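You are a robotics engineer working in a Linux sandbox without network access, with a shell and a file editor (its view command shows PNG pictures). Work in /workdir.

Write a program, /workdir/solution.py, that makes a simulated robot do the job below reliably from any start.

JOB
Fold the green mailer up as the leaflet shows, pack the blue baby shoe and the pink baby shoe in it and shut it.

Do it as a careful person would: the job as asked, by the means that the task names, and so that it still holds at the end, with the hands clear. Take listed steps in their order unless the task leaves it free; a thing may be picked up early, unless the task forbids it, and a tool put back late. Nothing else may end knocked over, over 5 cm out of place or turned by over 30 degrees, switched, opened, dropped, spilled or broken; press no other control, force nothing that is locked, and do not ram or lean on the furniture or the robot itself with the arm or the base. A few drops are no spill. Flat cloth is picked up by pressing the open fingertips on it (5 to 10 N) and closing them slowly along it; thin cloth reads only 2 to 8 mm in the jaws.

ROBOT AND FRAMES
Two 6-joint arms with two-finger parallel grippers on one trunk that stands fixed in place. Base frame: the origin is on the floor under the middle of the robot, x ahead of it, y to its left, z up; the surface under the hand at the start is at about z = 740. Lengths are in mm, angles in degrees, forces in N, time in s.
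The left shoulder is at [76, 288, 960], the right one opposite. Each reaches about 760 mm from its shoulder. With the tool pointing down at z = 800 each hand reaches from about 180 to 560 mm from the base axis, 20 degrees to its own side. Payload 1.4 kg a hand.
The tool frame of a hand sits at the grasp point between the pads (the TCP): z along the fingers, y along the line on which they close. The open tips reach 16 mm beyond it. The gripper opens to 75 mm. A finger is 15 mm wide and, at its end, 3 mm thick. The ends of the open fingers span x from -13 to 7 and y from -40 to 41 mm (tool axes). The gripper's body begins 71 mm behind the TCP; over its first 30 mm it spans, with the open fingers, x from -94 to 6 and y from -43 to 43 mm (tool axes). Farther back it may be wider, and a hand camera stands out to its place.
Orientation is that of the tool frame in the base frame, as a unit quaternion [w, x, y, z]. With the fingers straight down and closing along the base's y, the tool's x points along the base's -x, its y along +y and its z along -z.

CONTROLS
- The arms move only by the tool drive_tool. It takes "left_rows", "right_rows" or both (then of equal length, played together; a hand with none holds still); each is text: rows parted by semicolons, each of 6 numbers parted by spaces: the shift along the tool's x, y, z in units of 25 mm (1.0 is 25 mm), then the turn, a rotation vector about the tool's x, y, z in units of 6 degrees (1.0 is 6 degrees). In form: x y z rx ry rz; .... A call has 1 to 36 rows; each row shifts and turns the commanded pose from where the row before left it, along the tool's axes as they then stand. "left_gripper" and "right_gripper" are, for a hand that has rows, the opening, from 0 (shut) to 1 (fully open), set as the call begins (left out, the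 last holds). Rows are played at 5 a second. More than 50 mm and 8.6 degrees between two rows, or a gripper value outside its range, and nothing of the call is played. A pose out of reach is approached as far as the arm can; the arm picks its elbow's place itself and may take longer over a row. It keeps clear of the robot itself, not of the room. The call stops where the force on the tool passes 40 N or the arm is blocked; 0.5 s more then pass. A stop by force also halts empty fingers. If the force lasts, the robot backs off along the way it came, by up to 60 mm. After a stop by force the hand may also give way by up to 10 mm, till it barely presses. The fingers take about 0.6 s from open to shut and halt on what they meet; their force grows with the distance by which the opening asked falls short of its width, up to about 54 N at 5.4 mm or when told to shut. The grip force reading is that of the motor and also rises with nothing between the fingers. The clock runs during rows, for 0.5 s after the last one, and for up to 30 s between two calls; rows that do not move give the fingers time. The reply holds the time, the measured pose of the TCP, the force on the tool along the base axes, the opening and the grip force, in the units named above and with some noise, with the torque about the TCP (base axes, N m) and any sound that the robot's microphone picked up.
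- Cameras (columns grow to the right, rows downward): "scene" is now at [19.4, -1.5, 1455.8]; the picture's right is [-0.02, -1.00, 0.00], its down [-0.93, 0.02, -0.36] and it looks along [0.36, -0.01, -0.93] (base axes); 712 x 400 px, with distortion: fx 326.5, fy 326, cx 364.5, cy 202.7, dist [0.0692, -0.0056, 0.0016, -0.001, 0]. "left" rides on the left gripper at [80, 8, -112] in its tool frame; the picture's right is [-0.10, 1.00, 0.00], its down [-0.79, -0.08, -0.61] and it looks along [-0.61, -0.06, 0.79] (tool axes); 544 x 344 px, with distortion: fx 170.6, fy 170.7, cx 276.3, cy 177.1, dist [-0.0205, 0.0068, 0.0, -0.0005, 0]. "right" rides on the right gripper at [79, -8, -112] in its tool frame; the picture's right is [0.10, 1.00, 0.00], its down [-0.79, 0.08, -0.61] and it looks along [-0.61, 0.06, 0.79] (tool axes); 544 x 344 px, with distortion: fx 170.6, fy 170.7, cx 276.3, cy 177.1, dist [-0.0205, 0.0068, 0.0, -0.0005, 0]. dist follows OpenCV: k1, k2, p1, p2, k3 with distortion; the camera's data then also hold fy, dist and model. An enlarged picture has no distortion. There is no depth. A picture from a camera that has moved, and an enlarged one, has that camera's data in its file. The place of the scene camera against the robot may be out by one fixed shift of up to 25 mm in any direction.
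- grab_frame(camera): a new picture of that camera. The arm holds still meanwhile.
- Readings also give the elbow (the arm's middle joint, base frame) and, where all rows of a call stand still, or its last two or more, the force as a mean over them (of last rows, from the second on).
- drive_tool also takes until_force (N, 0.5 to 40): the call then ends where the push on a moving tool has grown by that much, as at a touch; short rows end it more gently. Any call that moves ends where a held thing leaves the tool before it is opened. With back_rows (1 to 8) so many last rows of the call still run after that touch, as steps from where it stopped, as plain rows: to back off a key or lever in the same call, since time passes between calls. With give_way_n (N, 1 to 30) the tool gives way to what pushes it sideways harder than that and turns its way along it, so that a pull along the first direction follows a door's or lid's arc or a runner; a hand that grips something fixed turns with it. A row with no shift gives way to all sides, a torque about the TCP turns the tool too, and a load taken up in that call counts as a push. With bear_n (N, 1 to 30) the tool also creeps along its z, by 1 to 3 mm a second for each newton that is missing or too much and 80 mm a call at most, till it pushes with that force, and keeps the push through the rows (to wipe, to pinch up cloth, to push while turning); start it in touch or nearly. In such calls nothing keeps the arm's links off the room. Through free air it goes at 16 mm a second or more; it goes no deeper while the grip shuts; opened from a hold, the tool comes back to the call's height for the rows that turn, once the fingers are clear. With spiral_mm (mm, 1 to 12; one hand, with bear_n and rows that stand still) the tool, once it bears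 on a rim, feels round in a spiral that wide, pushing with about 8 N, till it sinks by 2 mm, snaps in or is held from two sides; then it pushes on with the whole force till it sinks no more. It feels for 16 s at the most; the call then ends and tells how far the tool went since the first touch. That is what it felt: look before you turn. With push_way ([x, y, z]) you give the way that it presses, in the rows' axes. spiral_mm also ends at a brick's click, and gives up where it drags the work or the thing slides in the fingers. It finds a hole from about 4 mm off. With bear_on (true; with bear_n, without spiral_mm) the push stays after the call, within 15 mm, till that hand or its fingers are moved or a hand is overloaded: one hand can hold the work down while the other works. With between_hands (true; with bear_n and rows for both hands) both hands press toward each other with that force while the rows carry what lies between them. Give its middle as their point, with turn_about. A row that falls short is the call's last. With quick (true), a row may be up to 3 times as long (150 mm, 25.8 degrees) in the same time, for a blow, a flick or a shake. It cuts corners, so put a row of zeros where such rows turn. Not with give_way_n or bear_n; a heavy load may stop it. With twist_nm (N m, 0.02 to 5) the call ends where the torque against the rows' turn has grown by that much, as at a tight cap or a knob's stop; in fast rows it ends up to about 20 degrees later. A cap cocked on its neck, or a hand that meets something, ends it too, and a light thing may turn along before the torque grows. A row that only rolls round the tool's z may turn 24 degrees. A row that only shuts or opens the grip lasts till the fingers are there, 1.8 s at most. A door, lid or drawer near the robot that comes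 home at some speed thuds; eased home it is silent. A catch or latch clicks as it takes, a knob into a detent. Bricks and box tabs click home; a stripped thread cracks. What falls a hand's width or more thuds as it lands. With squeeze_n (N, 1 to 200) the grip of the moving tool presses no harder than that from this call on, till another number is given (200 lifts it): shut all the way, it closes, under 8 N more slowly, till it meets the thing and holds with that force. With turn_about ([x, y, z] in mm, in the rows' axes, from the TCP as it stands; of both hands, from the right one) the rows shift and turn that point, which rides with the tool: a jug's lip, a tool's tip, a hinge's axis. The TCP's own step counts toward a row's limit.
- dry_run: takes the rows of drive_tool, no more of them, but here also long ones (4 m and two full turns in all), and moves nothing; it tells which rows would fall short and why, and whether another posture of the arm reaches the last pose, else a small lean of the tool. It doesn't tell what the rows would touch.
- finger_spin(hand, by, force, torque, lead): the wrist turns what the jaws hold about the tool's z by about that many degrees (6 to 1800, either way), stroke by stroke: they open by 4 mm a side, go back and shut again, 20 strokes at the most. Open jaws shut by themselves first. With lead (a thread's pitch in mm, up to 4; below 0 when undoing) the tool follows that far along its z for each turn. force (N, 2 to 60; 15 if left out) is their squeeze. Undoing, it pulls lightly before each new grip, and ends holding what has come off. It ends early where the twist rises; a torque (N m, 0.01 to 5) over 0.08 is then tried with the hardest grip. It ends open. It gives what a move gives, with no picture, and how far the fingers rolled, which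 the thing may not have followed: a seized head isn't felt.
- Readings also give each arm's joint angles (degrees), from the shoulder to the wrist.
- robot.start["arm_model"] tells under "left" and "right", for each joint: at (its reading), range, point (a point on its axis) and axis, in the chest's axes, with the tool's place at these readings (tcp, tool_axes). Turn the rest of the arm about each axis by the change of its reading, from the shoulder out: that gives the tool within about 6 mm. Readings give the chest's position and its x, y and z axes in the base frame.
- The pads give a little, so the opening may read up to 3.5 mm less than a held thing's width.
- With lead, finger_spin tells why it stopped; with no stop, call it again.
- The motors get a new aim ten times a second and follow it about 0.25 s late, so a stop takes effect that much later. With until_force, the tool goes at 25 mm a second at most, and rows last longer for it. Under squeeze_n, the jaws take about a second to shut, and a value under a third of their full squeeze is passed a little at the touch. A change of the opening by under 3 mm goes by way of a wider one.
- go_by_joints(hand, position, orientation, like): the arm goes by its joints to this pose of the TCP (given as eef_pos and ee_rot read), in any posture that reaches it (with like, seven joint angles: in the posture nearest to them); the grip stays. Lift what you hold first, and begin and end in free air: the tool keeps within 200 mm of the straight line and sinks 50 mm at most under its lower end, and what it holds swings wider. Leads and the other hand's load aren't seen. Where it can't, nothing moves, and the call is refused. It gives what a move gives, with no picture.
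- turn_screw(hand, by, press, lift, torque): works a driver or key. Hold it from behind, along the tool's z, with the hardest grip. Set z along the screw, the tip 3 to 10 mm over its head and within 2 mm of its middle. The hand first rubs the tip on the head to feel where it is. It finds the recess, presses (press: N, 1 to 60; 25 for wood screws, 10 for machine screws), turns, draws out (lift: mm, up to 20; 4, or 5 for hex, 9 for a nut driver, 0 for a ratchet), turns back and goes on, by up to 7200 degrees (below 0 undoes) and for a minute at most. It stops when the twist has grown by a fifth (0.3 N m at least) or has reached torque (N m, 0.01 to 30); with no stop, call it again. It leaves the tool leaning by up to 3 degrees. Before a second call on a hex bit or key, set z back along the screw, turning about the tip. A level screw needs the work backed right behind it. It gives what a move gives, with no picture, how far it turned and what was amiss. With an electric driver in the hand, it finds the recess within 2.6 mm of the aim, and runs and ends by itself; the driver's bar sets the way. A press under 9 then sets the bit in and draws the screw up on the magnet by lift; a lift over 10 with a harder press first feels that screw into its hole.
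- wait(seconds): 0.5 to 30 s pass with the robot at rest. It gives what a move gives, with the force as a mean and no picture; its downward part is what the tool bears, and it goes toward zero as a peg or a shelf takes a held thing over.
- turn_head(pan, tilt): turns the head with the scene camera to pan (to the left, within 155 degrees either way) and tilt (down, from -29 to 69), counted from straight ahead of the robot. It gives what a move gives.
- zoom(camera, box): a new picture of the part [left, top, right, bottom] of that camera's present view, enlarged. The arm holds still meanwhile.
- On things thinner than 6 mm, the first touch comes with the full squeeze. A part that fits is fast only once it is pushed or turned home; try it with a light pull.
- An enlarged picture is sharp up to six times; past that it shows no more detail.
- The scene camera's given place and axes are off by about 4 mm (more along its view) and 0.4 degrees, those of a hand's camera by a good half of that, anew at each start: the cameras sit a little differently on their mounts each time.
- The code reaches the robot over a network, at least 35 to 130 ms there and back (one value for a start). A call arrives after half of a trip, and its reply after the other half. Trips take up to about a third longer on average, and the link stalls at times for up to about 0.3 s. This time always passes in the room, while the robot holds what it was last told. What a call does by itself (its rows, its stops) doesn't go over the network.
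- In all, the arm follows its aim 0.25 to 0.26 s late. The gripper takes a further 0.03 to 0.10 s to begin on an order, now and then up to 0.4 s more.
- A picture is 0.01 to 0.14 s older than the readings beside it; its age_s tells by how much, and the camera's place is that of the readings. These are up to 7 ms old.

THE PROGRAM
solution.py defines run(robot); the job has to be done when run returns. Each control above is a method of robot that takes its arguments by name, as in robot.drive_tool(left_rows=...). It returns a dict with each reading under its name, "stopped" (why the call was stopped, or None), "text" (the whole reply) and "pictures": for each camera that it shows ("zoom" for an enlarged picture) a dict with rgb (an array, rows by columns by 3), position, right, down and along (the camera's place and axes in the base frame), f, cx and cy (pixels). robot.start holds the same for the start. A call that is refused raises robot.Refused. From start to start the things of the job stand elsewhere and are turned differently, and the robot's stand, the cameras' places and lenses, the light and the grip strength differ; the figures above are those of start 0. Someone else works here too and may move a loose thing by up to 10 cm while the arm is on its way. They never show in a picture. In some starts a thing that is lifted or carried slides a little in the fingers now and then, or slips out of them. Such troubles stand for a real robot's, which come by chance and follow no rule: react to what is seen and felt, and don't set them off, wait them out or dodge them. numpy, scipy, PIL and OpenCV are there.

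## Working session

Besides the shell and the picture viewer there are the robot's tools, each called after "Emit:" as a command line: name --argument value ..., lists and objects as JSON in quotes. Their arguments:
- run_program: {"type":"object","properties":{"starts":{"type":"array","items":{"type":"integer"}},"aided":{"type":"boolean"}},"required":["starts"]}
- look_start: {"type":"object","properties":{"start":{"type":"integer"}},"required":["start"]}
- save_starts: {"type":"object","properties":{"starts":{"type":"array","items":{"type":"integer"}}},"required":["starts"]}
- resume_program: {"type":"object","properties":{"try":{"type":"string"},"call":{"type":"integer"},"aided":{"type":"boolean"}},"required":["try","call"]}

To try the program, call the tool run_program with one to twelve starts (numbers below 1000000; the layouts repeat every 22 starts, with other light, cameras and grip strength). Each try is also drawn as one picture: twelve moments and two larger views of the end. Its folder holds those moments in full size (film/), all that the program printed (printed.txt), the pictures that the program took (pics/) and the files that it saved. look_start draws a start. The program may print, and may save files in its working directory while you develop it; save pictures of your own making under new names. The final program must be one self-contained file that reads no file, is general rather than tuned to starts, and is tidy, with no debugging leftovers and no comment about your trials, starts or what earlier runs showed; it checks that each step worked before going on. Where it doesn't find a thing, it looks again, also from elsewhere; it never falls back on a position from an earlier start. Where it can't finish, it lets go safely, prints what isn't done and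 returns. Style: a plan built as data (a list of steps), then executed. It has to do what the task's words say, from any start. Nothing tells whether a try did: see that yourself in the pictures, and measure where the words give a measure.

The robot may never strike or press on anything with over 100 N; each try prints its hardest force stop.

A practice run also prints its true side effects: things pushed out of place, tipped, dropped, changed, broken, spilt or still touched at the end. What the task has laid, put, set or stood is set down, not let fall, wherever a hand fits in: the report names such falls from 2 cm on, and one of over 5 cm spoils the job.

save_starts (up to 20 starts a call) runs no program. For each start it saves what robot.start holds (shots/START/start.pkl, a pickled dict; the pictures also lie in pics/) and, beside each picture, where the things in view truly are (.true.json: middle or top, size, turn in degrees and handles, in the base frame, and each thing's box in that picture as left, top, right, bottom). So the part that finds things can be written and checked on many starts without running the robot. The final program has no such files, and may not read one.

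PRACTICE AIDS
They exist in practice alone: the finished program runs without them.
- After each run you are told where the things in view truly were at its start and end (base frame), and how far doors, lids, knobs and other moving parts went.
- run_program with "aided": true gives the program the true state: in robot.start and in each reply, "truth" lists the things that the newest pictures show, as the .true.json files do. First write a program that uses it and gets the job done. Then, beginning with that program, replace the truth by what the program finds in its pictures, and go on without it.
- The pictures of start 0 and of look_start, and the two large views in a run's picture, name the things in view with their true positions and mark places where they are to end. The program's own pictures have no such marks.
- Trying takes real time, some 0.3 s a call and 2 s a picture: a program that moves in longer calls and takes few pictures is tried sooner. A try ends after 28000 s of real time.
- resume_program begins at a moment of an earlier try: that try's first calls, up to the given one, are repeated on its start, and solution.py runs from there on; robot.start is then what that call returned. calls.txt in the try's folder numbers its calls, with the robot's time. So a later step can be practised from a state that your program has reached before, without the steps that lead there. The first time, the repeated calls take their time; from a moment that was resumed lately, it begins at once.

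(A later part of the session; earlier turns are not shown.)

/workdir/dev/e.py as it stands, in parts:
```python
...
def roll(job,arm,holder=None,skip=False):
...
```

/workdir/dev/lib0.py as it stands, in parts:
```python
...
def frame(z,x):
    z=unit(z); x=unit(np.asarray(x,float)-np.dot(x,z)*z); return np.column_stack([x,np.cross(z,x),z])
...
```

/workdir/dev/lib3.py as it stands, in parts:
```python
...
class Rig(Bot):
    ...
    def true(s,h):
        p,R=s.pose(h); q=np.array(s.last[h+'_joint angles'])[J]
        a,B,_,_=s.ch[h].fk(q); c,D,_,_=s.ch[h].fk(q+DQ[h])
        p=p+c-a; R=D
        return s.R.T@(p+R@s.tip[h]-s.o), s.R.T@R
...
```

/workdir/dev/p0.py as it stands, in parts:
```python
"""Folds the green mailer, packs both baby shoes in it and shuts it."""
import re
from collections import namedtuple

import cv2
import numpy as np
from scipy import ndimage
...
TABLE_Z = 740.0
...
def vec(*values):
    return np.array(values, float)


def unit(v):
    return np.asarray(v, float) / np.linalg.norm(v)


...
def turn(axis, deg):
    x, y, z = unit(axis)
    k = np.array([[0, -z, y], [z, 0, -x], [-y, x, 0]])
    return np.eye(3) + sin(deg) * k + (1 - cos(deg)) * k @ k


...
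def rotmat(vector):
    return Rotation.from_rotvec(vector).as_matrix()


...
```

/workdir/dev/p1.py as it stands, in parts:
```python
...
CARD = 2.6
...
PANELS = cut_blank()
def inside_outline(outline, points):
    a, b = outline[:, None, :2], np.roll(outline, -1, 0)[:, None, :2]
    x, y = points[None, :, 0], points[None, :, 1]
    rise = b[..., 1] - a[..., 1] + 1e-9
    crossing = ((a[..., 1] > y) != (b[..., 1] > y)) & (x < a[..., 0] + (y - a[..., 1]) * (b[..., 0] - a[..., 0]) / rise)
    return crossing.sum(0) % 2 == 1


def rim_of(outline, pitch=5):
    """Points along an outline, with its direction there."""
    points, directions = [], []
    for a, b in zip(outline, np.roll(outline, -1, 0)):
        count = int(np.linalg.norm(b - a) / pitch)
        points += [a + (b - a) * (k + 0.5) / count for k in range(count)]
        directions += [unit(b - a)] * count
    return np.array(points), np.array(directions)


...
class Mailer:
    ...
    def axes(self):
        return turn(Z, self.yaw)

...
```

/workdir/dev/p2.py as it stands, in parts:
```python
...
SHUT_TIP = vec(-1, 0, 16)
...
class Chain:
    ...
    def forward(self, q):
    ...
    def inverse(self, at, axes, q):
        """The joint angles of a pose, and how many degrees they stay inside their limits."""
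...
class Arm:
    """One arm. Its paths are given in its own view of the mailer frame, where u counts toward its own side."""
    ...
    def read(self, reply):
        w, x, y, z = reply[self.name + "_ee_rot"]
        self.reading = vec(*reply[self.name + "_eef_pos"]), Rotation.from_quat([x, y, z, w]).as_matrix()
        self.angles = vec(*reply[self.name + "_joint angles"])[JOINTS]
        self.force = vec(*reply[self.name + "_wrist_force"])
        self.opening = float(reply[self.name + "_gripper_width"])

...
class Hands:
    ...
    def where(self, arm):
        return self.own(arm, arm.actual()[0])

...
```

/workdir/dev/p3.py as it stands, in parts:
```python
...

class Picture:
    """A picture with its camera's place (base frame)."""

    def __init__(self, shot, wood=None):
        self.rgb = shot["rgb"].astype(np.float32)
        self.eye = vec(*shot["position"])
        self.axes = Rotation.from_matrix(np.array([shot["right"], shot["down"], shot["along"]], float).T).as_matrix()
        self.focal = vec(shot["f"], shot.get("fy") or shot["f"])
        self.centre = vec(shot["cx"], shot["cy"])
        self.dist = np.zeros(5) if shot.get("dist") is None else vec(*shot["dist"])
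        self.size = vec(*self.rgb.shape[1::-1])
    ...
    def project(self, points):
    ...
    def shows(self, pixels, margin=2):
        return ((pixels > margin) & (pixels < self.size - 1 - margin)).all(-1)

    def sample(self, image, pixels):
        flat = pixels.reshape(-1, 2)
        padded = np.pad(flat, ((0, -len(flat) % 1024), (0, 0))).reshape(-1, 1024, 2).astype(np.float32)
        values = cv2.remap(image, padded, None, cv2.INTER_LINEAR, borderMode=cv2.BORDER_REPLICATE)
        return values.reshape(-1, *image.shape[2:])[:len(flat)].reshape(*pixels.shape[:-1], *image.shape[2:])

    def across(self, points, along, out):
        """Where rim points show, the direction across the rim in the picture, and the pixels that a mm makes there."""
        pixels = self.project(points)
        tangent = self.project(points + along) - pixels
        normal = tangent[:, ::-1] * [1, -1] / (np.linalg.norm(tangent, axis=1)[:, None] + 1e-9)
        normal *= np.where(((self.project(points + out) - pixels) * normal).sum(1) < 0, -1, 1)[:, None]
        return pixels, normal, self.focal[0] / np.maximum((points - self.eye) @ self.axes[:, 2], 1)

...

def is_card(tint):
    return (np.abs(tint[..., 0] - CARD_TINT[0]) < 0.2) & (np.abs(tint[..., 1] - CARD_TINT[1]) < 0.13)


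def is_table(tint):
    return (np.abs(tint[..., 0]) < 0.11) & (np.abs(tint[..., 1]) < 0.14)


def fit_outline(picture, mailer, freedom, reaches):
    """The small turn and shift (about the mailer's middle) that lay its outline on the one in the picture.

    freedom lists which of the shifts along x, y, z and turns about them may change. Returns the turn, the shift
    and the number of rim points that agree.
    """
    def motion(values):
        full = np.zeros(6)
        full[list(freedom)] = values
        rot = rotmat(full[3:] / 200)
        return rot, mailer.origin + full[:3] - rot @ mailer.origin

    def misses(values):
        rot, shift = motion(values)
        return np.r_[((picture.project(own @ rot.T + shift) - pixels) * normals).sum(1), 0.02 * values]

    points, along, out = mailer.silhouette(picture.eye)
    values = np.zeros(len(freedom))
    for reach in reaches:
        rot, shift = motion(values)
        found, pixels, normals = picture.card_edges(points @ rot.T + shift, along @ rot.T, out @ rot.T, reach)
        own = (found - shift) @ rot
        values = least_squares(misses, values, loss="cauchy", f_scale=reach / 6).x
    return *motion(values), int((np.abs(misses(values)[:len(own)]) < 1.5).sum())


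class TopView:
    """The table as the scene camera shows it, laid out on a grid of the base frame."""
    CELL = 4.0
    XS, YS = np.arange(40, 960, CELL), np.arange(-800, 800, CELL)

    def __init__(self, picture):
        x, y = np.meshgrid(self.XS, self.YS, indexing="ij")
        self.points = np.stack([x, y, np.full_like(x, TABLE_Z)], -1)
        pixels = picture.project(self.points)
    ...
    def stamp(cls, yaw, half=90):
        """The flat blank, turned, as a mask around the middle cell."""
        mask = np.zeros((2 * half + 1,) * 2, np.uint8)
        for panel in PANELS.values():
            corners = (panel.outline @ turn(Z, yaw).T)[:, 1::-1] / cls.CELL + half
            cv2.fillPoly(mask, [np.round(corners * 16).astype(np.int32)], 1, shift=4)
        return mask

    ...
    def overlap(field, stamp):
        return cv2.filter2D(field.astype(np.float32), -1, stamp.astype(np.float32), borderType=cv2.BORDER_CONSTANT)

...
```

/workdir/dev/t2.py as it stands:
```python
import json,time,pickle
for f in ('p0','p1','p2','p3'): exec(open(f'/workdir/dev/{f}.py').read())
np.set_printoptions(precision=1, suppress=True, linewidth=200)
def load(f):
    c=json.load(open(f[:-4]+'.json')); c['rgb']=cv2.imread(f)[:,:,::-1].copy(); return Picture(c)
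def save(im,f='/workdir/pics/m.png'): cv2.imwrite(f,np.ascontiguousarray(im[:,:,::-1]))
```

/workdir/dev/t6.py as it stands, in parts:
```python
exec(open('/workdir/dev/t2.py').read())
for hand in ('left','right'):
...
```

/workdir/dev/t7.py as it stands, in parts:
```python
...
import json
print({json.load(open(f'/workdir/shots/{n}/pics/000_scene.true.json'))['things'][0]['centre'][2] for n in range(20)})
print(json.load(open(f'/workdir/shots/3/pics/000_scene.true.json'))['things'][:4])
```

View /workdir/pics/m.png

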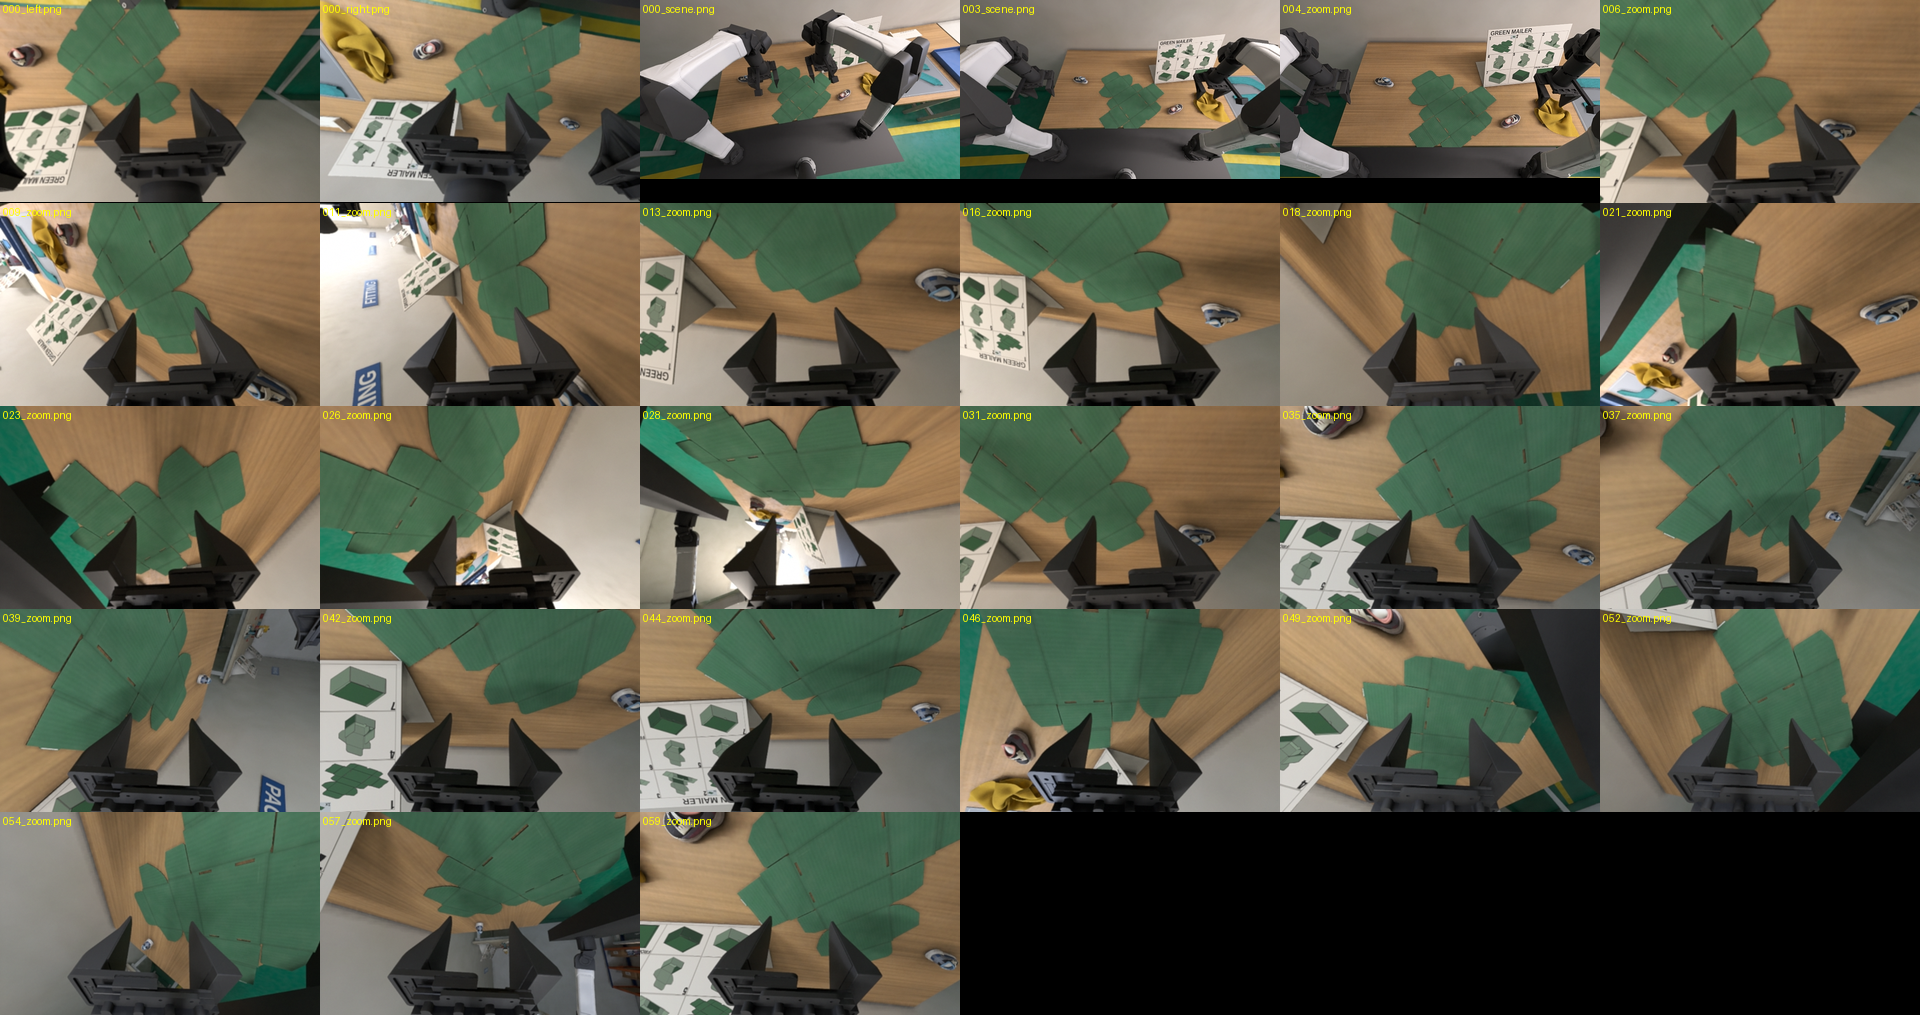

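```bash
cd /workdir/dev; cp p1.py p1_old.py; cp p3.py p3_old.py; python3 - <<'E'
s=open('p1.py').read()
a=s.index("def rim_of(")
s=s[:a]+'''Rim = namedtuple("Rim", "panel at along cut")


def trace_rims(pitch=5):
    """Points along the outlines of all panels, the direction there, and whether the card is cut or creased there."""
    found = []
    for index, panel in enumerate(PANELS.values()):
        for a, b in zip(panel.outline, np.roll(panel.outline, -1, 0)):
            count = int(np.linalg.norm(b - a) / pitch)
            found += [(index, a + (b - a) * (k + 0.5) / count, unit(b - a)) for k in range(count)]
    index, at, along = map(np.array, zip(*found))
    beyond = at + 0.5 * np.cross(along, Z)
    return Rim(index, at, along, ~np.any([inside_outline(panel.outline, beyond) for panel in PANELS.values()], 0))


RIMS = trace_rims()


def carried_by(name):
    """A panel and all those that hang on it."""
    return [name] + [other for child, panel in PANELS.items() if panel.parent == name for other in carried_by(child)]


class Mailer:
    """Where the mailer lies (base frame) and how far each crease is folded."""

    def __init__(self, x, y, yaw, folds=()):
        self.x, self.y, self.yaw = x, y, yaw
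        self.origin, self.axes = vec(x, y, TABLE_Z), turn(Z, yaw)
        self.folds = {**dict.fromkeys(PANELS, 0.0), **dict(folds)}

    def changed(self, shift=(0, 0, 0), folds=()):
        return Mailer(self.x + shift[0], self.y + shift[1], self.yaw + shift[2], {**self.folds, **dict(folds)})

    @cached_property
    def placements(self):
        """For each panel, the turn and shift that take it from the flat blank to the base frame."""
        placed = {None: (self.axes, self.origin)}
        for name, panel in PANELS.items():
            rot, shift = placed[panel.parent]
            fold = turn(vec(panel.out[1], -panel.out[0], 0), self.folds[name])
            placed[name] = rot @ fold, shift + rot @ (panel.hinge - fold @ panel.hinge)
        del placed[None]
        return placed

    def place(self, panel, points):
        """Takes points of the flat blank, each on the panel with the given index, to the base frame."""
        rots, shifts = map(np.array, zip(*self.placements.values()))
        return np.einsum("nij,nj->ni", rots[panel], points) + shifts[panel]

    def hits(self, eye, points):
        """For each point, how far along the line from the eye to it the first panel lies (1 is at the point)."""
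        nearest = np.full(len(points), np.inf)
        for name, (rot, shift) in self.placements.items():
            start, rays = (eye - shift) @ rot, (points - eye) @ rot
            share = (CARD / 2 - start[2]) / (rays[:, 2] + 1e-9)
            hit = (share > 0) & inside_outline(PANELS[name].outline, start + share[:, None] * rays)
            nearest = np.where(hit, np.minimum(nearest, share), nearest)
        return nearest

    def edges(self, eye, names=PANELS):
        """The rims that show from the eye: those that stand out against the table, and cuts that face the eye."""
        facing = np.array([np.sign(((eye - shift) @ rot)[2] - CARD / 2) for rot, shift in self.placements.values()])
        rim = select(RIMS, np.isin(list(PANELS), list(names))[RIMS.panel])
        rim = rim._replace(at=rim.at + facing[rim.panel, None] * CARD / 2 * Z)
        at = self.place(rim.panel, rim.at)
        out = self.place(rim.panel, rim.at + np.cross(rim.along, Z)) - at
        free = np.isinf(self.hits(eye, at + 2.5 * out)) & np.isinf(self.hits(eye, at + 7 * out))
        bare = rim.cut & (((eye - at) * out).sum(1) > 0.5 * np.linalg.norm(eye - at, axis=1))
        return select(rim, (free | bare) & (self.hits(eye, at) > 0.99))


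def select(columns, which):
    return type(columns)(*(column[which] for column in columns))

'''
open('p1.py','w').write(s)
s=open('p0.py').read()
s=s.replace("import re\nfrom collections import namedtuple\n","import re\nfrom collections import namedtuple\nfrom copy import copy\nfrom functools import cached_property\n")
open('p0.py','w').write(s)
s=open('p3.py').read()
a=s.index("    def across("); b=s.index("def is_card(")
s=s[:a]+'''    def seen_from(self, eye, axes):
        moved = copy(self)
        moved.eye, moved.axes = eye, axes
        return moved

    def find_edges(self, mailer, rim, reach):
        """Seeks, across each rim point and up to `reach` mm off, where the card's green face ends."""
        at, ahead, beyond = (mailer.place(rim.panel, rim.at + step) for step in (0, rim.along, np.cross(rim.along, Z)))
        pixels = self.project(at)
        normal = (self.project(ahead) - pixels)[:, ::-1] * [1, -1]
        normal /= np.linalg.norm(normal, axis=1)[:, None] + 1e-9
        normal *= np.where(((self.project(beyond) - pixels) * normal).sum(1) < 0, -1, 1)[:, None]
        scale = self.focal[0] / np.maximum((at - self.eye) @ self.axes[:, 2], 100)
        span = int(reach * scale.max(initial=0)) + 4
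        offsets = np.arange(-span, span + 0.1, 0.5)
        probes = pixels[:, None] + normal[:, None] * offsets[:, None]
        green, tint = self.sample(self.green, probes), self.sample(self.tint, probes)
        inner, middle, outer = tint[:, :-12], tint[:, 7:-5, 0], tint[:, 12:]
        cut = rim.cut[:, None] & (middle < np.minimum(inner[..., 0], outer[..., 0] + 0.05) - 0.1)
        edge = is_card(inner) & (is_table(outer) | cut) & self.shows(probes[:, :-12]) & self.shows(probes[:, 12:])
        edge &= np.abs(offsets[6:-6]) < reach * scale[:, None] + 1
        first = ((tint[:, 4:-8, 0] - tint[:, 8:-4, 0] + 1) * edge).argmax(1)
        rows = np.arange(len(at))
        slope = green[rows[:, None], first[:, None] + np.arange(13)]
        level = (slope[:, 0] + slope.min(1)) / 2
        last = np.clip((slope < level[:, None]).argmax(1), 1, 12)
        high, low = slope[rows, last - 1], slope[rows, last]
        offset = offsets[first] + 0.5 * (last - 1 + np.clip((high - level) / np.maximum(high - low, 1e-6), 0, 1))
        found = Edges(rim.panel, rim.at, pixels + normal * offset[:, None], normal / scale[:, None])
        return select(found, edge[rows, first])

    def misses(self, mailer, edges):
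        """How many mm the mailer's rims lie off the edges that were found for them."""
        return ((self.project(mailer.place(edges.panel, edges.at)) - edges.pixels) * edges.normals).sum(1)

    def agreement(self, mailer, names=PANELS):
        """How many rim points of these panels have an edge of the picture right at them."""
        rim = mailer.edges(self.eye, names)
        return np.exp(-(self.misses(mailer, self.find_edges(mailer, rim, 4)) / 2) ** 2).sum() if len(rim.at) else 0


'''+s[b:]
s=s.replace('''

class Picture:''','''Edges = namedtuple("Edges", "panel at pixels normals")


class Picture:''')
a=s.index("def fit_outline("); b=s.index("class TopView")
s=s[:a]+'''def fit(scenes, spreads, reaches, names=PANELS):
    """The values, each within about its spread, for which the mailers lie best on the edges in their pictures.

    scenes(values) gives pairs of a picture and a mailer.
    """
    def misses(scaled):
        found = np.concatenate([picture.misses(mailer, seen)
                                for (picture, mailer), seen in zip(scenes(scaled * spreads), edges)]) / tolerance
        return np.r_[np.sign(found) * np.sqrt(np.log1p(found ** 2)), scaled]

    scaled = np.zeros(len(spreads))
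    for reach in reaches:
        tolerance = max(reach / 5, 1.2)
        edges = [picture.find_edges(mailer, mailer.edges(picture.eye, names), reach)
                 for picture, mailer in scenes(scaled * spreads)]
        scaled = least_squares(misses, scaled, diff_step=None, x_scale="jac", ftol=1e-3, max_nfev=12).x
    return scaled * spreads


'''+s[b:]
open('p3.py','w').write(s)
E
sed -n '/^class TopView/,$p' p3.py | head -5
cat > t8.py <<'E'
exec(open('/workdir/dev/t2.py').read())
import sys
def nudged(p,v,about):
    R=rotmat(np.radians(v[3:6])); return p.seen_from(about+R@(p.eye-about)+v[:3],R@p.axes)
def near(top,m):
    field=top.card*1.0-top.table; best=(-np.inf,)
    win=(np.abs(top.XS-m.x)<70)[:,None]&(np.abs(top.YS-m.y)<70)
    for d in range(-10,11,2):
        sc=np.where(win,top.overlap(field,top.stamp(m.yaw+d)),-np.inf); i,j=np.unravel_index(sc.argmax(),sc.shape); best=max(best,(sc[i,j],top.XS[i]-m.x,top.YS[j]-m.y,d))
    return best[1:]
n=int(sys.argv[1]); D=pickle.load(open(f'/workdir/runs/061_start{n}/cal.pkl','rb'))
T={t['name']:t for t in json.load(open(f'/workdir/shots/{n}/pics/000_scene.true.json'))['things']}['green mailer']; M=Mailer(*T['centre'][:2],T['yaw'])
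arms={k:Arm(D['start'],k) for k in ('left','right')}; out=[]
for name,reading,angles,shot,_ in D['views']:
    t=time.time(); p=Picture(shot); dx,dy,d=near(TopView(p),M)
    R=turn(Z,-d); p1=p.seen_from(M.origin+R@(p.eye-M.origin-vec(dx,dy,0)),R@p.axes)
    v=fit(lambda v:[(nudged(p1,v,M.origin),M)],vec(30,30,30,6,6,6),(25,12,6,4)); p2=nudged(p1,v,M.origin)
    e=p2.find_edges(M,M.edges(p2.eye),4); r=p2.misses(M,e)
    print(name,vec(dx,dy,d),v,len(r),'%.0f %.2f'%(p2.agreement(M),np.median(np.abs(r))),'%.1fs'%(time.time()-t))
    for q in (p,p2): q.rgb=q.logs=q.tint=q.green=None
    out.append((name,reading,angles,p,p2,select(e,np.abs(r)<2.5)))
pickle.dump([(a,b,c,d.__dict__,e.__dict__,tuple(f)) for a,b,c,d,e,f in out],open(f'/tmp/cal{n}.pkl','wb'))
E
for n in 1 4 14 17; do python3 t8.py $n > /tmp/o$n 2>&1 & done; wait; cat /tmp/o14; nproc
```

```text
class TopView:
    """The table as the scene camera shows it, laid out on a grid of the base frame."""
    CELL = 4.0
    XS, YS = np.arange(40, 960, CELL), np.arange(-800, 800, CELL)

left [-38.   8.  -4.] [-9.1 -2.6  7.1 -0.7 -5.  -1.3] 207 201 0.21 1.4s
left [-18.  -4.   0.] [ 3.1 -4.3 -0.   0.7 -3.3  2.2] 284 260 0.35 0.9s
left [-10. -12.   0.] [  2.7 -11.3  -5.3   1.2  -2.5   1.6] 245 225 0.31 1.0s
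left [-50.  40.  -6.] [-28.5  21.    8.5  -2.1  -4.5  -3.5] 175 167 0.19 1.1s
left [-66.  68.  10.] [ 8.3  0.5  2.  -2.2  3.  -1.3] 90 53 1.09 1.2s
left [-38.   8.  -4.] [-13.1  -1.   11.6  -1.2  -4.2  -1.3] 213 203 0.23 1.0s
left [-30.   8.  -2.] [ 0.2 -0.8 12.9 -1.  -5.1  0.9] 184 162 0.39 0.8s
left [-26.  16.  -2.] [-3.8  0.7 16.7 -2.1 -4.7  0.9] 210 193 0.35 1.1s
left [-54.  68.  -8.] [-43.5  47.4  27.4  -4.   -3.5  -5.5] 265 247 0.30 1.1s
left [-34.  16.  -2.] [-14.9  12.1   6.2   0.2  -3.2   0.5] 245 228 0.30 1.0s
left [-38.   8.  -4.] [-8.6 -1.9  7.3 -0.8 -5.  -1.1] 207 201 0.21 0.7s
right [ 6. 16.  0.] [ 4.1  5.9 -2.9 -2.8  1.7  0.1] 258 247 0.24 0.7s
right [14. 12.  0.] [ 8.2  7.5 -9.8 -2.1  2.7  0.2] 245 231 0.24 0.8s
right [22. 16.  0.] [18.  17.  -9.8 -1.2  3.   0.2] 214 204 0.22 0.7s
right [18. 16.  0.] [11.   5.9 -2.4 -3.1  2.2 -0.7] 184 177 0.19 0.9s
right [34. 24.  0.] [31.5  9.1 -9.5 -2.9  1.7 -0.6] 253 239 0.23 0.9s
right [10. 12.  0.] [ 6.5 -1.1 -5.1 -2.9  1.8 -0. ] 244 225 0.24 0.9s
right [ 2. 16.  0.] [ 3.1  1.8 -3.  -2.9  1.2 -0. ] 216 200 0.21 0.9s
right [10. 24.  0.] [ 8.3  6.9 -4.  -3.1  1.2 -0.4] 212 193 0.25 0.8s
right [22. 44.  0.] [ 20.9  24.1 -12.9  -3.    1.4  -1. ] 191 183 0.20 1.1s
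right [30. 48.  0.] [ 22.6  40.4 -12.6  -2.    2.8  -0.3] 227 219 0.22 0.9s
right [ 6. 16.  0.] [ 4.8  4.  -3.1 -2.8  1.7 -0.1] 260 248 0.23 0.5s
2
```

```bash
cd /workdir/dev; cat > t9.py <<'E'
exec(open('/workdir/dev/t2.py').read())
import sys
def mk(d): p=Picture.__new__(Picture); p.__dict__.update(d); return p
for n in (1,4,14,17):
    D=pickle.load(open(f'/workdir/runs/061_start{n}/cal.pkl','rb')); O=pickle.load(open(f'/tmp/cal{n}.pkl','rb'))
    T={t['name']:t for t in json.load(open(f'/workdir/shots/{n}/pics/000_scene.true.json'))['things']}['green mailer']; M=Mailer(*T['centre'][:2],T['yaw'])
    arms={k:Arm(D['start'],k) for k in ('left','right')}; W=[]
    for k,(name,reading,angles,p,p2,e) in enumerate(O):
        p,p2,e=mk(p),mk(p2),Edges(*e)
        if len(e.at)<120: continue
        q,_=arms[name].chain.inverse(*reading,angles); W.append((name,q,reading[1].T@(p.eye-reading[0]),reading[1].T@p.axes,p,p2,e,k%11,np.abs(q-angles).max()))
    def cam(w,v):
        o=v[:12] if w[0]=='left' else v[12:24]; t,R=arms[w[0]].chain.forward(w[1]+o[:6])[:2]
        return w[4].seen_from(t+R@(w[2]+o[6:9]),R@rotmat(np.radians(o[9:]))@w[3])
    sp=np.r_[[1.5,1.5,1.5,3,3,3,3,3,3,.3,.3,.3]*2,30,30,3]
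    def solve(use):
        def res(x):
            v=x*sp; m=M.changed(v[24:]); return np.r_[np.concatenate([cam(w,v).misses(m,w[6]) for w in W if w[7] in use])/4,x]
        return least_squares(res,np.zeros(27),ftol=1e-4).x*sp
    v=solve(range(11)); print(n,v[:12],v[12:24],v[24:],'qdiff %.1f'%max(w[8] for w in W))
    m=M.changed(v[24:])
    for hand in arms:
        E=[];A=[]
        for w in W:
            if w[0]!=hand: continue
            c=cam(w,v); tip=c.eye+c.axes@w[3].T@vec(-81,0,128); tip2=w[5].eye+w[5].axes@w[3].T@vec(-81,0,128)
            E.append(m.axes.T@(tip-m.origin)-M.axes.T@(tip2-M.origin)); A.append(np.sqrt(np.mean(c.misses(m,w[6])**2)))
        print('  ',hand,'tip rms',np.sqrt(np.mean(np.square(E),0)),'max',np.abs(E).max(0),'edge',np.array(A))
    for use in ((0,1,2,5,7),(0,2,5,6,7,9),(1,2,3,5,6,7,8)):
        v2=solve(use); m2=M.changed(v2[24:]); E=[]
        for w in W:
            tp=lambda v,m: m.axes.T@((lambda t,R,*_: t+R@SHUT_TIP)(*arms[w[0]].chain.forward(w[1]+(v[:6] if w[0]=='left' else v[12:18])))-m.origin)
            E.append(tp(v,m)-tp(v2,m2))
        print('   subset',use,np.abs(E).max(0),v2[24:])
E
python3 t9.py
```

```text
1 [ 0.8 -0.2  0.8 -1.5 -2.4  1.1  3.6 -1.3 -3.7 -0.3 -0.1  0. ] [-1.4 -0.5  2.1  0.3  1.2  1.   0.5 -0.8 -3.9  0.2 -0.2  0.1] [ -2.5 -14.7  -1.3] qdiff 0.1
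   left tip rms [2.3 0.6 1.1] max [4.  1.3 2. ] edge [0.9 1.1 1.4 1.3 1.5 0.9 1.5 1.3 0.9 1.  1.3]
   right tip rms [1.  2.5 1.4] max [2.1 4.  3.5] edge [1.1 1.3 1.4 2.2 1.4 1.3 2.1 1.3 1.1 1.  1.5]
   subset (0, 1, 2, 5, 7) [1.6 1.5 2.4] [ -2.  -12.5  -1.1]
   subset (0, 2, 5, 6, 7, 9) [1.  0.7 1.4] [ -3.8 -15.2  -1.2]
   subset (1, 2, 3, 5, 6, 7, 8) [0.5 0.8 0.7] [ -3.  -13.4  -1.2]
4 [ 0.7  0.3  0.5 -0.1 -1.5  6.2  0.1 -2.9 -0.6 -0.1 -0.5 -0. ] [-0.9 -0.3  1.9  1.5  1.4 -1.8  0.3  2.5 -2.1  0.2 -0.2 -0.1] [-12.3 -10.2  -0.9] qdiff 0.2
   left tip rms [1.5 1.5 1.2] max [3.1 2.4 2.3] edge [1.  1.  1.4 1.6 1.1 1.  1.5 1.5 0.9 1.1 1.3]
   right tip rms [1.6 1.  1.1] max [2.6 2.5 2.7] edge [1.1 1.3 1.1 2.1 0.7 0.8 1.6 1.3 0.8 1.2 0.9]
   subset (0, 1, 2, 5, 7) [1.3 1.2 1.3] [-11.9  -9.1  -1.1]
   subset (0, 2, 5, 6, 7, 9) [1.1 0.9 0.8] [-13.1 -10.3  -1. ]
   subset (1, 2, 3, 5, 6, 7, 8) [0.6 0.8 0.8] [-12.5  -9.8  -0.9]
14 [ 3.4 -0.3  0.8 -5.1  0.8  2.9 -1.3 -1.4  0.4 -0.3 -0.   0. ] [-2.5 -0.3  1.6  1.9  1.4  0.5  1.3  2.7 -1.4  0.3 -0.2 -0.1] [-11.4 -23.2  -3. ] qdiff 0.2
   left tip rms [2.1 1.2 0.7] max [3.1 1.7 1.7] edge [0.8 0.9 1.1 2.1 0.9 2.3 1.1 0.7 1.1 0.8]
   right tip rms [1.4 1.5 0.9] max [3.  2.8 1.6] edge [1.  0.9 1.1 1.9 0.8 1.  2.  1.5 1.  0.9 1. ]
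   subset (0, 1, 2, 5, 7) [2.1 1.1 2.5] [ -9.8 -23.2  -3.1]
   subset (0, 2, 5, 6, 7, 9) [1.  0.9 1.1] [-11.7 -23.8  -3.1]
   subset (1, 2, 3, 5, 6, 7, 8) [0.8 0.5 0.8] [-11.3 -23.2  -3. ]
17 [-1.  -0.   1.1  0.7 -1.5 -1.3 -0.3  0.2 -2.1 -0.4 -0.3  0. ] [ 0.3 -0.7  2.1 -1.6 -0.6 -0.3  1.5  1.   2.1  0.  -0.1 -0. ] [-8.3  3.8  0.7] qdiff 0.3
   left tip rms [1.3 2.2 1.3] max [3.1 3.4 2.6] edge [1.1 1.  1.3 1.9 0.9 1.1 1.7 1.5 1.  1.2 1.4]
   right tip rms [1.4 1.5 0.7] max [2.4 3.1 1.5] edge [1.2 1.3 1.  1.9 1.1 1.2 1.3 0.8 1.  1.2]
   subset (0, 1, 2, 5, 7) [1.6 0.9 1.2] [-7.4  2.9  0.7]
   subset (0, 2, 5, 6, 7, 9) [0.8 1.3 2.1] [-8.3  5.6  0.9]
   subset (1, 2, 3, 5, 6, 7, 8) [0.9 0.6 0.9] [-7.3  4.4  0.7]
```

```bash
cd /workdir/dev; cat > t10.py <<'E'
exec(open('/workdir/dev/t2.py').read())
np.set_printoptions(precision=2)
def mk(d): p=Picture.__new__(Picture); p.__dict__.update(d); return p
W=[]
for si,n in enumerate((1,4,14,17)):
    D=pickle.load(open(f'/workdir/runs/061_start{n}/cal.pkl','rb')); O=pickle.load(open(f'/tmp/cal{n}.pkl','rb'))
    T={t['name']:t for t in json.load(open(f'/workdir/shots/{n}/pics/000_scene.true.json'))['things']}['green mailer']; M=Mailer(*T['centre'][:2],T['yaw'])
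    arms={k:Arm(D['start'],k) for k in ('left','right')}
    for k,(name,reading,angles,p,p2,e) in enumerate(O):
        p,p2,e=mk(p),mk(p2),Edges(*e)
        if len(e.at)<120: continue
        ch=arms[name].chain; q,_=ch.inverse(*reading,angles); t,R,P,A=ch.forward(q)
        hand=t+R@vec(-35,0,-110); G=-9.81e-3*Z
        tau=np.array([A[j]@(np.cross(hand-P[j],1.0*G)+(np.cross((P[2]+P[3])/2*0.4+0.6*P[3]-P[j],1.2*G) if j<3 else 0)+(np.cross((P[1]+P[2])/2-P[j],1.5*G) if j<2 else 0)) for j in range(6)])
        me,ma=R.T@(p.eye-reading[0]),reading[1].T@p.axes
        # linearise: residual = r0 + J dx  (joints 6, mount 6, blank 4)
        def r(x):
            t,R=ch.forward(q+x[:6])[:2]; c=p.seen_from(t+R@(me+x[6:9])+x[15]*Z,R@rotmat(np.radians(x[9:12]))@ma); return c.misses(M.changed(x[12:15]),e)
        x0=np.zeros(16); x0[:12]=least_squares(lambda x:np.r_[r(np.r_[x,0,0,0,0]),x*0.5],np.zeros(12)).x
        r0=r(x0); J=np.array([(r(x0+0.01*d)-r0)/0.01 for d in np.eye(16)]).T
        W.append((si,name=='right',k%11,tau,q,r0-J@x0,J))
pickle.dump(W,open('/tmp/W.pkl','wb'))
for w in W[:11]: print(w[3],w[4].round())
E
python3 t10.py; cat > t11.py <<'E'
import numpy as np,pickle
np.set_printoptions(precision=2,suppress=True,linewidth=200)
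W=pickle.load(open('/tmp/W.pkl','rb'))
def go(say,feat,blank=(0.4,0.4,0.3,0.5),show=False):
    nf=feat(W[0]).shape[1]; N=8*12+16+nf; rows=[];rhs=[]
    for w in W:
        si,h,k,tau,q,r0,J=w; A=np.zeros((len(r0),N)); i=(2*si+h)*12; A[:,i:i+12]=J[:,:12]; A[:,96+4*si:100+4*si]=J[:,12:]; A[:,112:]=J[:,:12]@feat(w); rows.append(A); rhs.append(-r0)
    sp=np.r_[[1.5,1.5,1.5,3,3,3,3,3,3,.3,.3,.3]*8,list(blank)*4,[5]*nf]
    x=np.linalg.lstsq(np.vstack([a/4 for a in rows]+[np.diag(1/sp)]),np.r_[np.concatenate(rhs)/4,np.zeros(N)],rcond=None)[0]
    e=np.array([np.sqrt(np.mean((a@x-b)**2)) for a,b in zip(rows,rhs)])
    print(say,'rms %.3f'%np.sqrt(np.mean(e**2)),x[112:],'byview',np.array([np.mean([v for v,w in zip(e,W) if w[2]==k]) for k in range(11)]))
    if show: print(x[:96].reshape(8,12)); print(x[96:112].reshape(4,4))
def F(*cols):
    def f(w):
        M=np.zeros((12,len(cols)))
        for c,(j,g) in enumerate(cols): M[j,c]=g(w)
        return M
    return f
print('floor',np.sqrt(np.mean([np.mean((w[6]@np.linalg.lstsq(w[6],w[5],rcond=1e-4)[0]-w[5])**2) for w in W])))
go('none',F()); go('free blank',F(),(30,30,3,0.5))
lin=[(j,lambda w,j=j:w[3][j]) for j in range(1,6)]; sg=[(j,lambda w,j=j:np.tanh(w[3][j]/0.1)) for j in range(1,6)]
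go('lin',F(*lin),show=True); go('lin free',F(*lin),(30,30,3,3),show=True); go('lin+sg',F(*lin,*sg))
E
python3 t11.py
```

```text
[ 0.    9.26  4.76 -0.07  0.04 -0.  ] [25. 36. 73. 70. 90. 25.]
[ 0.    7.72  4.41  0.    0.32 -0.05] [  7.  26. 103.  47.  56.   9.]
[ 0.    8.11  4.07  0.06  0.46 -0.07] [ -4.  32. 106.  34.  33.   9.]
[ 0.    9.93  5.25  0.42  0.02 -0.01] [25. 38. 71. 48. 91. 24.]
[ 0.    6.02  5.01  0.62 -0.04 -0.01] [ 34.   8. 121.  19. 100.  33.]
[ 0.    8.26  5.04  0.27  0.16 -0.02] [25. 25. 89. 53. 82. 85.]
[ 0.    7.62  4.58 -0.2   0.02 -0.01] [31. 23. 90. 72. 87. -9.]
[ 0.    7.9   4.84  0.12 -0.12  0.01] [ 36.  24.  94.  55.  95. -54.]
[ 0.    4.79  5.22  0.82 -0.11  0.06] [ 42.  -3. 132.   9.  98. -58.]
[ 0.    7.1   4.75  0.32  0.29 -0.01] [  8.  18. 110.  34.  49. -54.]
[ 0.    9.2   4.75 -0.07  0.04 -0.  ] [25. 36. 74. 70. 90. 25.]
floor 0.5353590852861011
none rms 1.779 [] byview [1.54 1.19 1.74 1.87 1.82 1.42 2.58 1.59 1.79 1.12 1.73]
free blank rms 1.297 [] byview [1.02 1.09 1.23 1.93 1.06 1.03 1.86 1.35 0.94 1.04 1.17]
lin rms 1.556 [-0.01  0.11  0.65 -0.39 -1.17] byview [1.35 1.18 1.29 1.43 1.72 1.36 1.88 1.75 1.7  1.14 1.4 ]
[[-0.2  -0.37 -0.01 -0.94 -1.79  0.81  4.14  0.85 -0.66  0.07 -0.15 -0.1 ]
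 [-0.46  0.64 -0.6   0.76  1.37  1.15 -1.09  0.88 -0.46  0.25  0.17  0.2 ]
 [-0.21  0.46 -0.65  0.09 -1.07  5.98 -0.78 -0.87  1.37  0.19 -0.42 -0.02]
 [-0.38  0.75 -0.77  1.89  1.63 -1.88 -2.38  2.89  1.41  0.08  0.32 -0.02]
 [ 1.74 -1.35  1.65 -5.59  1.1   2.89 -0.61  1.18  2.18 -0.27 -0.12  0.12]
 [-0.88  1.05 -1.84  2.52  1.72  0.54 -0.46  2.96  3.47  0.04  0.19  0.  ]
 [-0.8   0.58 -0.85  0.96 -1.12 -1.36 -1.87  1.16  1.   -0.16 -0.05  0.01]
 [ 0.01 -0.19  0.39 -1.21 -0.19 -0.26  1.01 -0.16  4.11 -0.12 -0.04 -0.01]]
[[ 1.07 -4.04 -0.52  0.18]
 [-2.81 -3.67 -0.32  0.45]
 [-1.18 -5.9  -1.49  0.68]
 [-1.2   0.97  0.42 -0.1 ]]
lin free rms 1.105 [ 0.03  0.2   0.43  0.07 -1.2 ] byview [0.98 1.08 0.85 1.25 1.16 0.88 1.34 1.45 0.83 1.02 0.97]
[[ 0.9  -0.52 -0.47 -1.38 -1.98  1.21  2.81 -0.22 -0.99 -0.04  0.09  0.03]
 [-1.35 -0.85  0.98  0.22  1.37  0.97  0.   -0.74 -1.56  0.14 -0.06  0.24]
 [ 0.79 -0.21 -0.63 -0.08 -1.32  6.28 -1.03 -1.98  1.72  0.03 -0.35 -0.01]
 [-0.84 -0.85  0.8   1.64  1.63 -1.74 -0.27  2.    0.11  0.08 -0.05 -0.03]
 [ 3.41 -0.78  0.04 -5.51  1.    3.09 -2.49 -0.77  3.02 -0.2   0.23  0.03]
 [-2.43 -0.53  0.44  1.68  1.64  0.45  0.65  1.61  0.5   0.07 -0.04 -0.02]
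 [-0.89 -0.69 -0.03  0.82 -1.24 -1.31 -1.61  1.01 -0.08 -0.24 -0.12 -0.  ]
 [ 0.41 -1.18  0.71 -1.31 -0.37 -0.1   0.85  0.12  3.94 -0.07 -0.   -0.02]]
[[  0.3  -14.55  -1.33   0.83]
 [ -9.85 -10.77  -0.97   0.11]
 [ -8.53 -24.08  -2.99   2.28]
 [ -6.05   3.79   0.6   -1.5 ]]
lin+sg rms 1.501 [-0.03  0.08  0.28 -0.75 -7.12  0.46 -0.42  0.19  0.13  0.67] byview [1.34 1.18 1.22 1.52 1.58 1.29 1.84 1.47 1.69 1.29 1.32]
```

```bash
cd /workdir/dev; python3 - <<'E'
s=open('t10.py').read()
s=s.replace("t,R=ch.forward(q+x[:6])[:2]; c=","t,R,P,A=ch.forward(q+x[:6]); t=t+x[18]*unit(P[2]-P[1])+x[19]*unit(P[3]-P[2]); B=rotmat(np.radians([x[16],x[17],0])); t=P[0]+B@(t-P[0]); R=B@R; p.focal=f0*(1+x[20]/100); c=")
s=s.replace("np.zeros(16)","np.zeros(21)").replace("np.r_[x,0,0,0,0]","np.r_[x,[0]*9]").replace("np.eye(16)","np.eye(21)").replace("        def r(x):","        f0=p.focal\n        def r(x):")
s=s.replace("r0-J@x0,J))","r0-J@x0,J,np.tanh((angles-O[k-1][2])/2) if k%11 else np.tanh(angles-vec(20,10,100,70,90,20))))")
open('t10.py','w').write(s)
E
python3 t10.py >/dev/null; cat > t11.py <<'E'
import numpy as np,pickle
np.set_printoptions(precision=2,suppress=True,linewidth=200)
W=pickle.load(open('/tmp/W.pkl','rb'))
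def go(say,feat,extra={},blank=(0.4,0.4,0.3,0.5),show=False):
    nf=feat(W[0]).shape[1]; K=12+len(extra); N=8*K+16+nf; rows=[];rhs=[]
    for w in W:
        si,h,k,tau,q,r0,J,_=w; A=np.zeros((len(r0),N)); i=(2*si+h)*K; A[:,i:i+K]=J[:,list(range(12))+list(extra)]; A[:,8*K+4*si:8*K+4+4*si]=J[:,12:16]; A[:,8*K+16:]=J@feat(w); rows.append(A); rhs.append(-r0)
    sp=np.r_[([1.5,1.5,1.5,3,3,3,3,3,3,.3,.3,.3]+list(extra.values()))*8,list(blank)*4,[5]*nf]
    x=np.linalg.lstsq(np.vstack([a/4 for a in rows]+[np.diag(1/sp)]),np.r_[np.concatenate(rhs)/4,np.zeros(N)],rcond=None)[0]
    e=np.array([np.sqrt(np.mean((a@x-b)**2)) for a,b in zip(rows,rhs)])
    print(say,'rms %.3f'%np.sqrt(np.mean(e**2)),x[8*K+16:],'byview',np.array([np.mean([v for v,w in zip(e,W) if w[2]==k]) for k in range(11)]).round(1))
    if show: print(x[:8*K].reshape(8,K)); print(x[8*K:8*K+16])
def F(*cols):
    def f(w):
        M=np.zeros((21,len(cols)))
        for c,(j,g) in enumerate(cols): M[j,c]=g(w)
        return M
    return f
lin=[(j,lambda w,j=j:w[3][j]) for j in range(1,6)]; bl=[(j,lambda w,j=j:w[7][j]) for j in range(6)]; one=lambda *js:[(j,lambda w:1) for j in js]
go('backlash',F(*lin,*bl)); go('base shift',F(*lin),{12:10,13:10,15:3}); go('tilt',F(*lin),{16:1,17:1}); go('links',F(*lin),{18:5,19:5}); go('focal',F(*lin),{20:1}); go('glob',F(*lin,*one(18,19,20)))
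go('all',F(*lin,*bl),{12:10,13:10,15:3,16:1,17:1,18:5,19:5,20:1},show=True)
E
python3 t11.py
```

```text
backlash rms 1.457 [ 0.01  0.39  0.43 -0.72 -0.41  0.08  0.03  0.11 -0.    0.02 -0.09] byview [1.2 1.  1.2 1.2 1.6 1.4 1.7 1.4 1.9 1.  1.5]
base shift rms 1.099 [ 0.03  0.19  0.46  0.05 -1.22] byview [1.  1.1 0.8 1.2 1.2 0.9 1.3 1.4 0.8 1.  1. ]
tilt rms 1.410 [0.01 0.01 0.8  1.11 1.87] byview [1.4 1.1 1.1 1.2 1.4 1.3 1.4 1.5 1.8 0.9 1.3]
links rms 1.296 [ 0.03  0.14  0.59 -0.53 -1.45] byview [1.  1.1 1.1 1.7 1.2 1.2 1.8 1.5 1.  1.1 1. ]
focal rms 1.534 [-0.    0.09  0.71 -0.34 -0.93] byview [1.3 1.2 1.3 1.4 1.7 1.4 1.8 1.7 1.7 1.2 1.4]
glob rms 1.540 [ 0.05  0.17  0.57 -0.54 -0.6  -0.95  3.71  0.36] byview [1.3 1.2 1.3 1.5 1.7 1.3 1.9 1.7 1.7 1.2 1.4]
all rms 0.820 [ 0.09  0.35  0.14  0.94  1.57  0.03 -0.02  0.05 -0.03  0.06 -0.07] byview [0.7 0.8 0.7 0.8 0.8 0.9 0.9 0.8 0.8 0.7 0.8]
[[ -0.36  -0.43  -0.45  -1.77  -2.3    1.44   1.5    0.08  -3.5   -0.01   0.23  -0.01   0.91  -4.13   2.54   0.12  -1.02  -4.12   0.7   -0.12]
 [  0.18  -0.18   0.16   0.58   1.16   1.62  -0.25  -2.31  -2.81  -0.04  -0.11   0.1  -11.1   -6.87   0.29  -0.11  -1.54  -3.21   1.2   -0.22]
 [ -0.1   -0.45  -0.77  -0.13  -1.48   6.5   -0.79  -1.52  -0.54   0.12  -0.41  -0.01  -7.87  -4.19   1.21  -0.03  -0.7   -4.14  -0.27   0.18]
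 [  0.28  -0.87   0.81   1.32   1.39  -1.42  -0.38   1.38  -2.95   0.    -0.07  -0.06 -19.19  -7.83   2.34  -0.06  -0.88  -5.35  -0.75   0.08]
 [  0.62  -0.81  -0.37  -5.22   0.95   3.27  -2.37   0.02  -1.26  -0.06   0.13  -0.04   9.16   2.71   0.48  -0.05  -1.03  -5.42  -2.09   0.03]
 [  0.47  -0.3    0.44   1.31   1.43   0.62  -0.91   1.11  -2.68   0.01   0.06  -0.01 -20.16  -4.85   3.06   0.09  -1.05  -4.83  -1.11  -0.28]
 [ -0.21  -0.35  -0.09   0.37  -1.53  -1.05  -2.75   1.67  -2.12  -0.16  -0.09  -0.03 -12.18   1.58   1.47   0.13  -1.15  -5.04  -0.19  -0.33]
 [  0.1   -1.19   0.21  -0.95  -0.63   0.35   1.23  -0.19   1.13  -0.08  -0.03   0.01  -6.54  -0.99  -2.35   0.    -1.09  -4.61   0.65   0.16]]
[-0.02 -0.02 -0.04  0.08 -0.04 -0.02  0.01  0.1  -0.02 -0.   -0.09  0.1  -0.03  0.   -0.   -0.02]
```

```bash
cd /workdir/dev; cat > t11.py <<'E'
import numpy as np,pickle
np.set_printoptions(precision=2,suppress=True,linewidth=200)
W=pickle.load(open('/tmp/W.pkl','rb'))
def cv(say,extra,sag=np.zeros(6),div=4):
    cols=list(range(12))+list(extra); sp=np.r_[1.5,1.5,1.5,3,3,3,3,3,3,.3,.3,.3,list(extra.values())]; E={}
    for si in range(4):
        for h in (0,1):
            G=[w for w in W if w[0]==si and w[1]==h and w[2]<10]; b=lambda w:-(w[5]+w[6][:,:6]@(sag*w[3]))
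            for t in G:
                tr=[w for w in G if w is not t]
                x=np.linalg.lstsq(np.vstack([w[6][:,cols]/div for w in tr]+[np.diag(1/sp)]),np.r_[np.concatenate([b(w) for w in tr])/div,np.zeros(len(sp))],rcond=None)[0]
                E.setdefault(t[2],[]).append(np.mean((t[6][:,cols]@x-b(t))**2))
    print(say,'%.2f'%np.sqrt(np.mean(sum(E.values(),[]))),np.sqrt([np.mean(E[k]) for k in range(10)]).round(1))
A={12:20,13:20,15:5}; B={**A,16:1,17:1}; C={**B,18:4,19:4}
cv('A',A); cv('B',B); cv('C',C); cv('A+links',{**A,18:4,19:4})
for s in ([0,.03,.19,.46,0,0],[0,.1,.2,.5,.5,0],[0,.1,.35,.14,.94,1.5],[0,0.1,.1,.5,.5,.5]):
    s=np.array(s); cv('A%s'%s,A,s); cv('B%s'%s,B,s); cv('C',C,s)
E
python3 t11.py
```

```text
A 1.80 [1.3 1.5 2.  2.6 1.3 1.5 2.7 1.9 1.1 1.4]
B 1.62 [1.5 1.4 1.5 2.1 1.1 1.6 2.3 1.8 1.5 1.2]
C 1.41 [1.4 1.6 1.3 1.5 1.  1.1 1.7 1.8 1.2 1.3]
A+links 1.63 [1.2 1.8 1.7 1.9 1.4 1.2 2.1 2.  1.2 1.5]
A[0.   0.03 0.19 0.46 0.   0.  ] 1.55 [1.3 1.5 1.3 1.6 1.3 1.3 1.9 2.2 1.2 1.7]
B[0.   0.03 0.19 0.46 0.   0.  ] 1.56 [1.4 1.5 1.  1.5 1.2 1.5 1.6 2.3 1.6 1.6]
C 1.46 [1.4 1.5 1.  1.3 1.1 1.3 1.4 2.1 1.5 1.6]
A[0.  0.1 0.2 0.5 0.5 0. ] 1.57 [1.2 1.7 1.4 1.9 1.5 1.1 1.7 2.  1.3 1.7]
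B[0.  0.1 0.2 0.5 0.5 0. ] 1.53 [1.4 1.7 1.  1.8 1.3 1.2 1.3 2.1 1.4 1.7]
C 1.41 [1.3 1.6 1.  1.5 1.1 1.2 1.4 1.9 1.4 1.5]
A[0.   0.1  0.35 0.14 0.94 1.5 ] 1.61 [1.2 1.7 1.5 1.8 1.5 1.  1.8 1.9 1.5 1.8]
B[0.   0.1  0.35 0.14 0.94 1.5 ] 1.49 [1.3 1.7 1.  1.7 1.4 1.1 1.3 2.  1.3 1.8]
C 1.37 [1.3 1.5 0.9 1.4 1.1 1.  1.4 1.8 1.3 1.6]
A[0.  0.1 0.1 0.5 0.5 0.5] 1.54 [1.2 1.7 1.6 1.7 1.4 1.1 1.9 1.9 1.2 1.5]
B[0.  0.1 0.1 0.5 0.5 0.5] 1.44 [1.4 1.6 1.  1.6 1.2 1.2 1.3 2.  1.4 1.5]
C 1.37 [1.3 1.6 1.1 1.3 1.  1.2 1.4 1.8 1.4 1.4]
```

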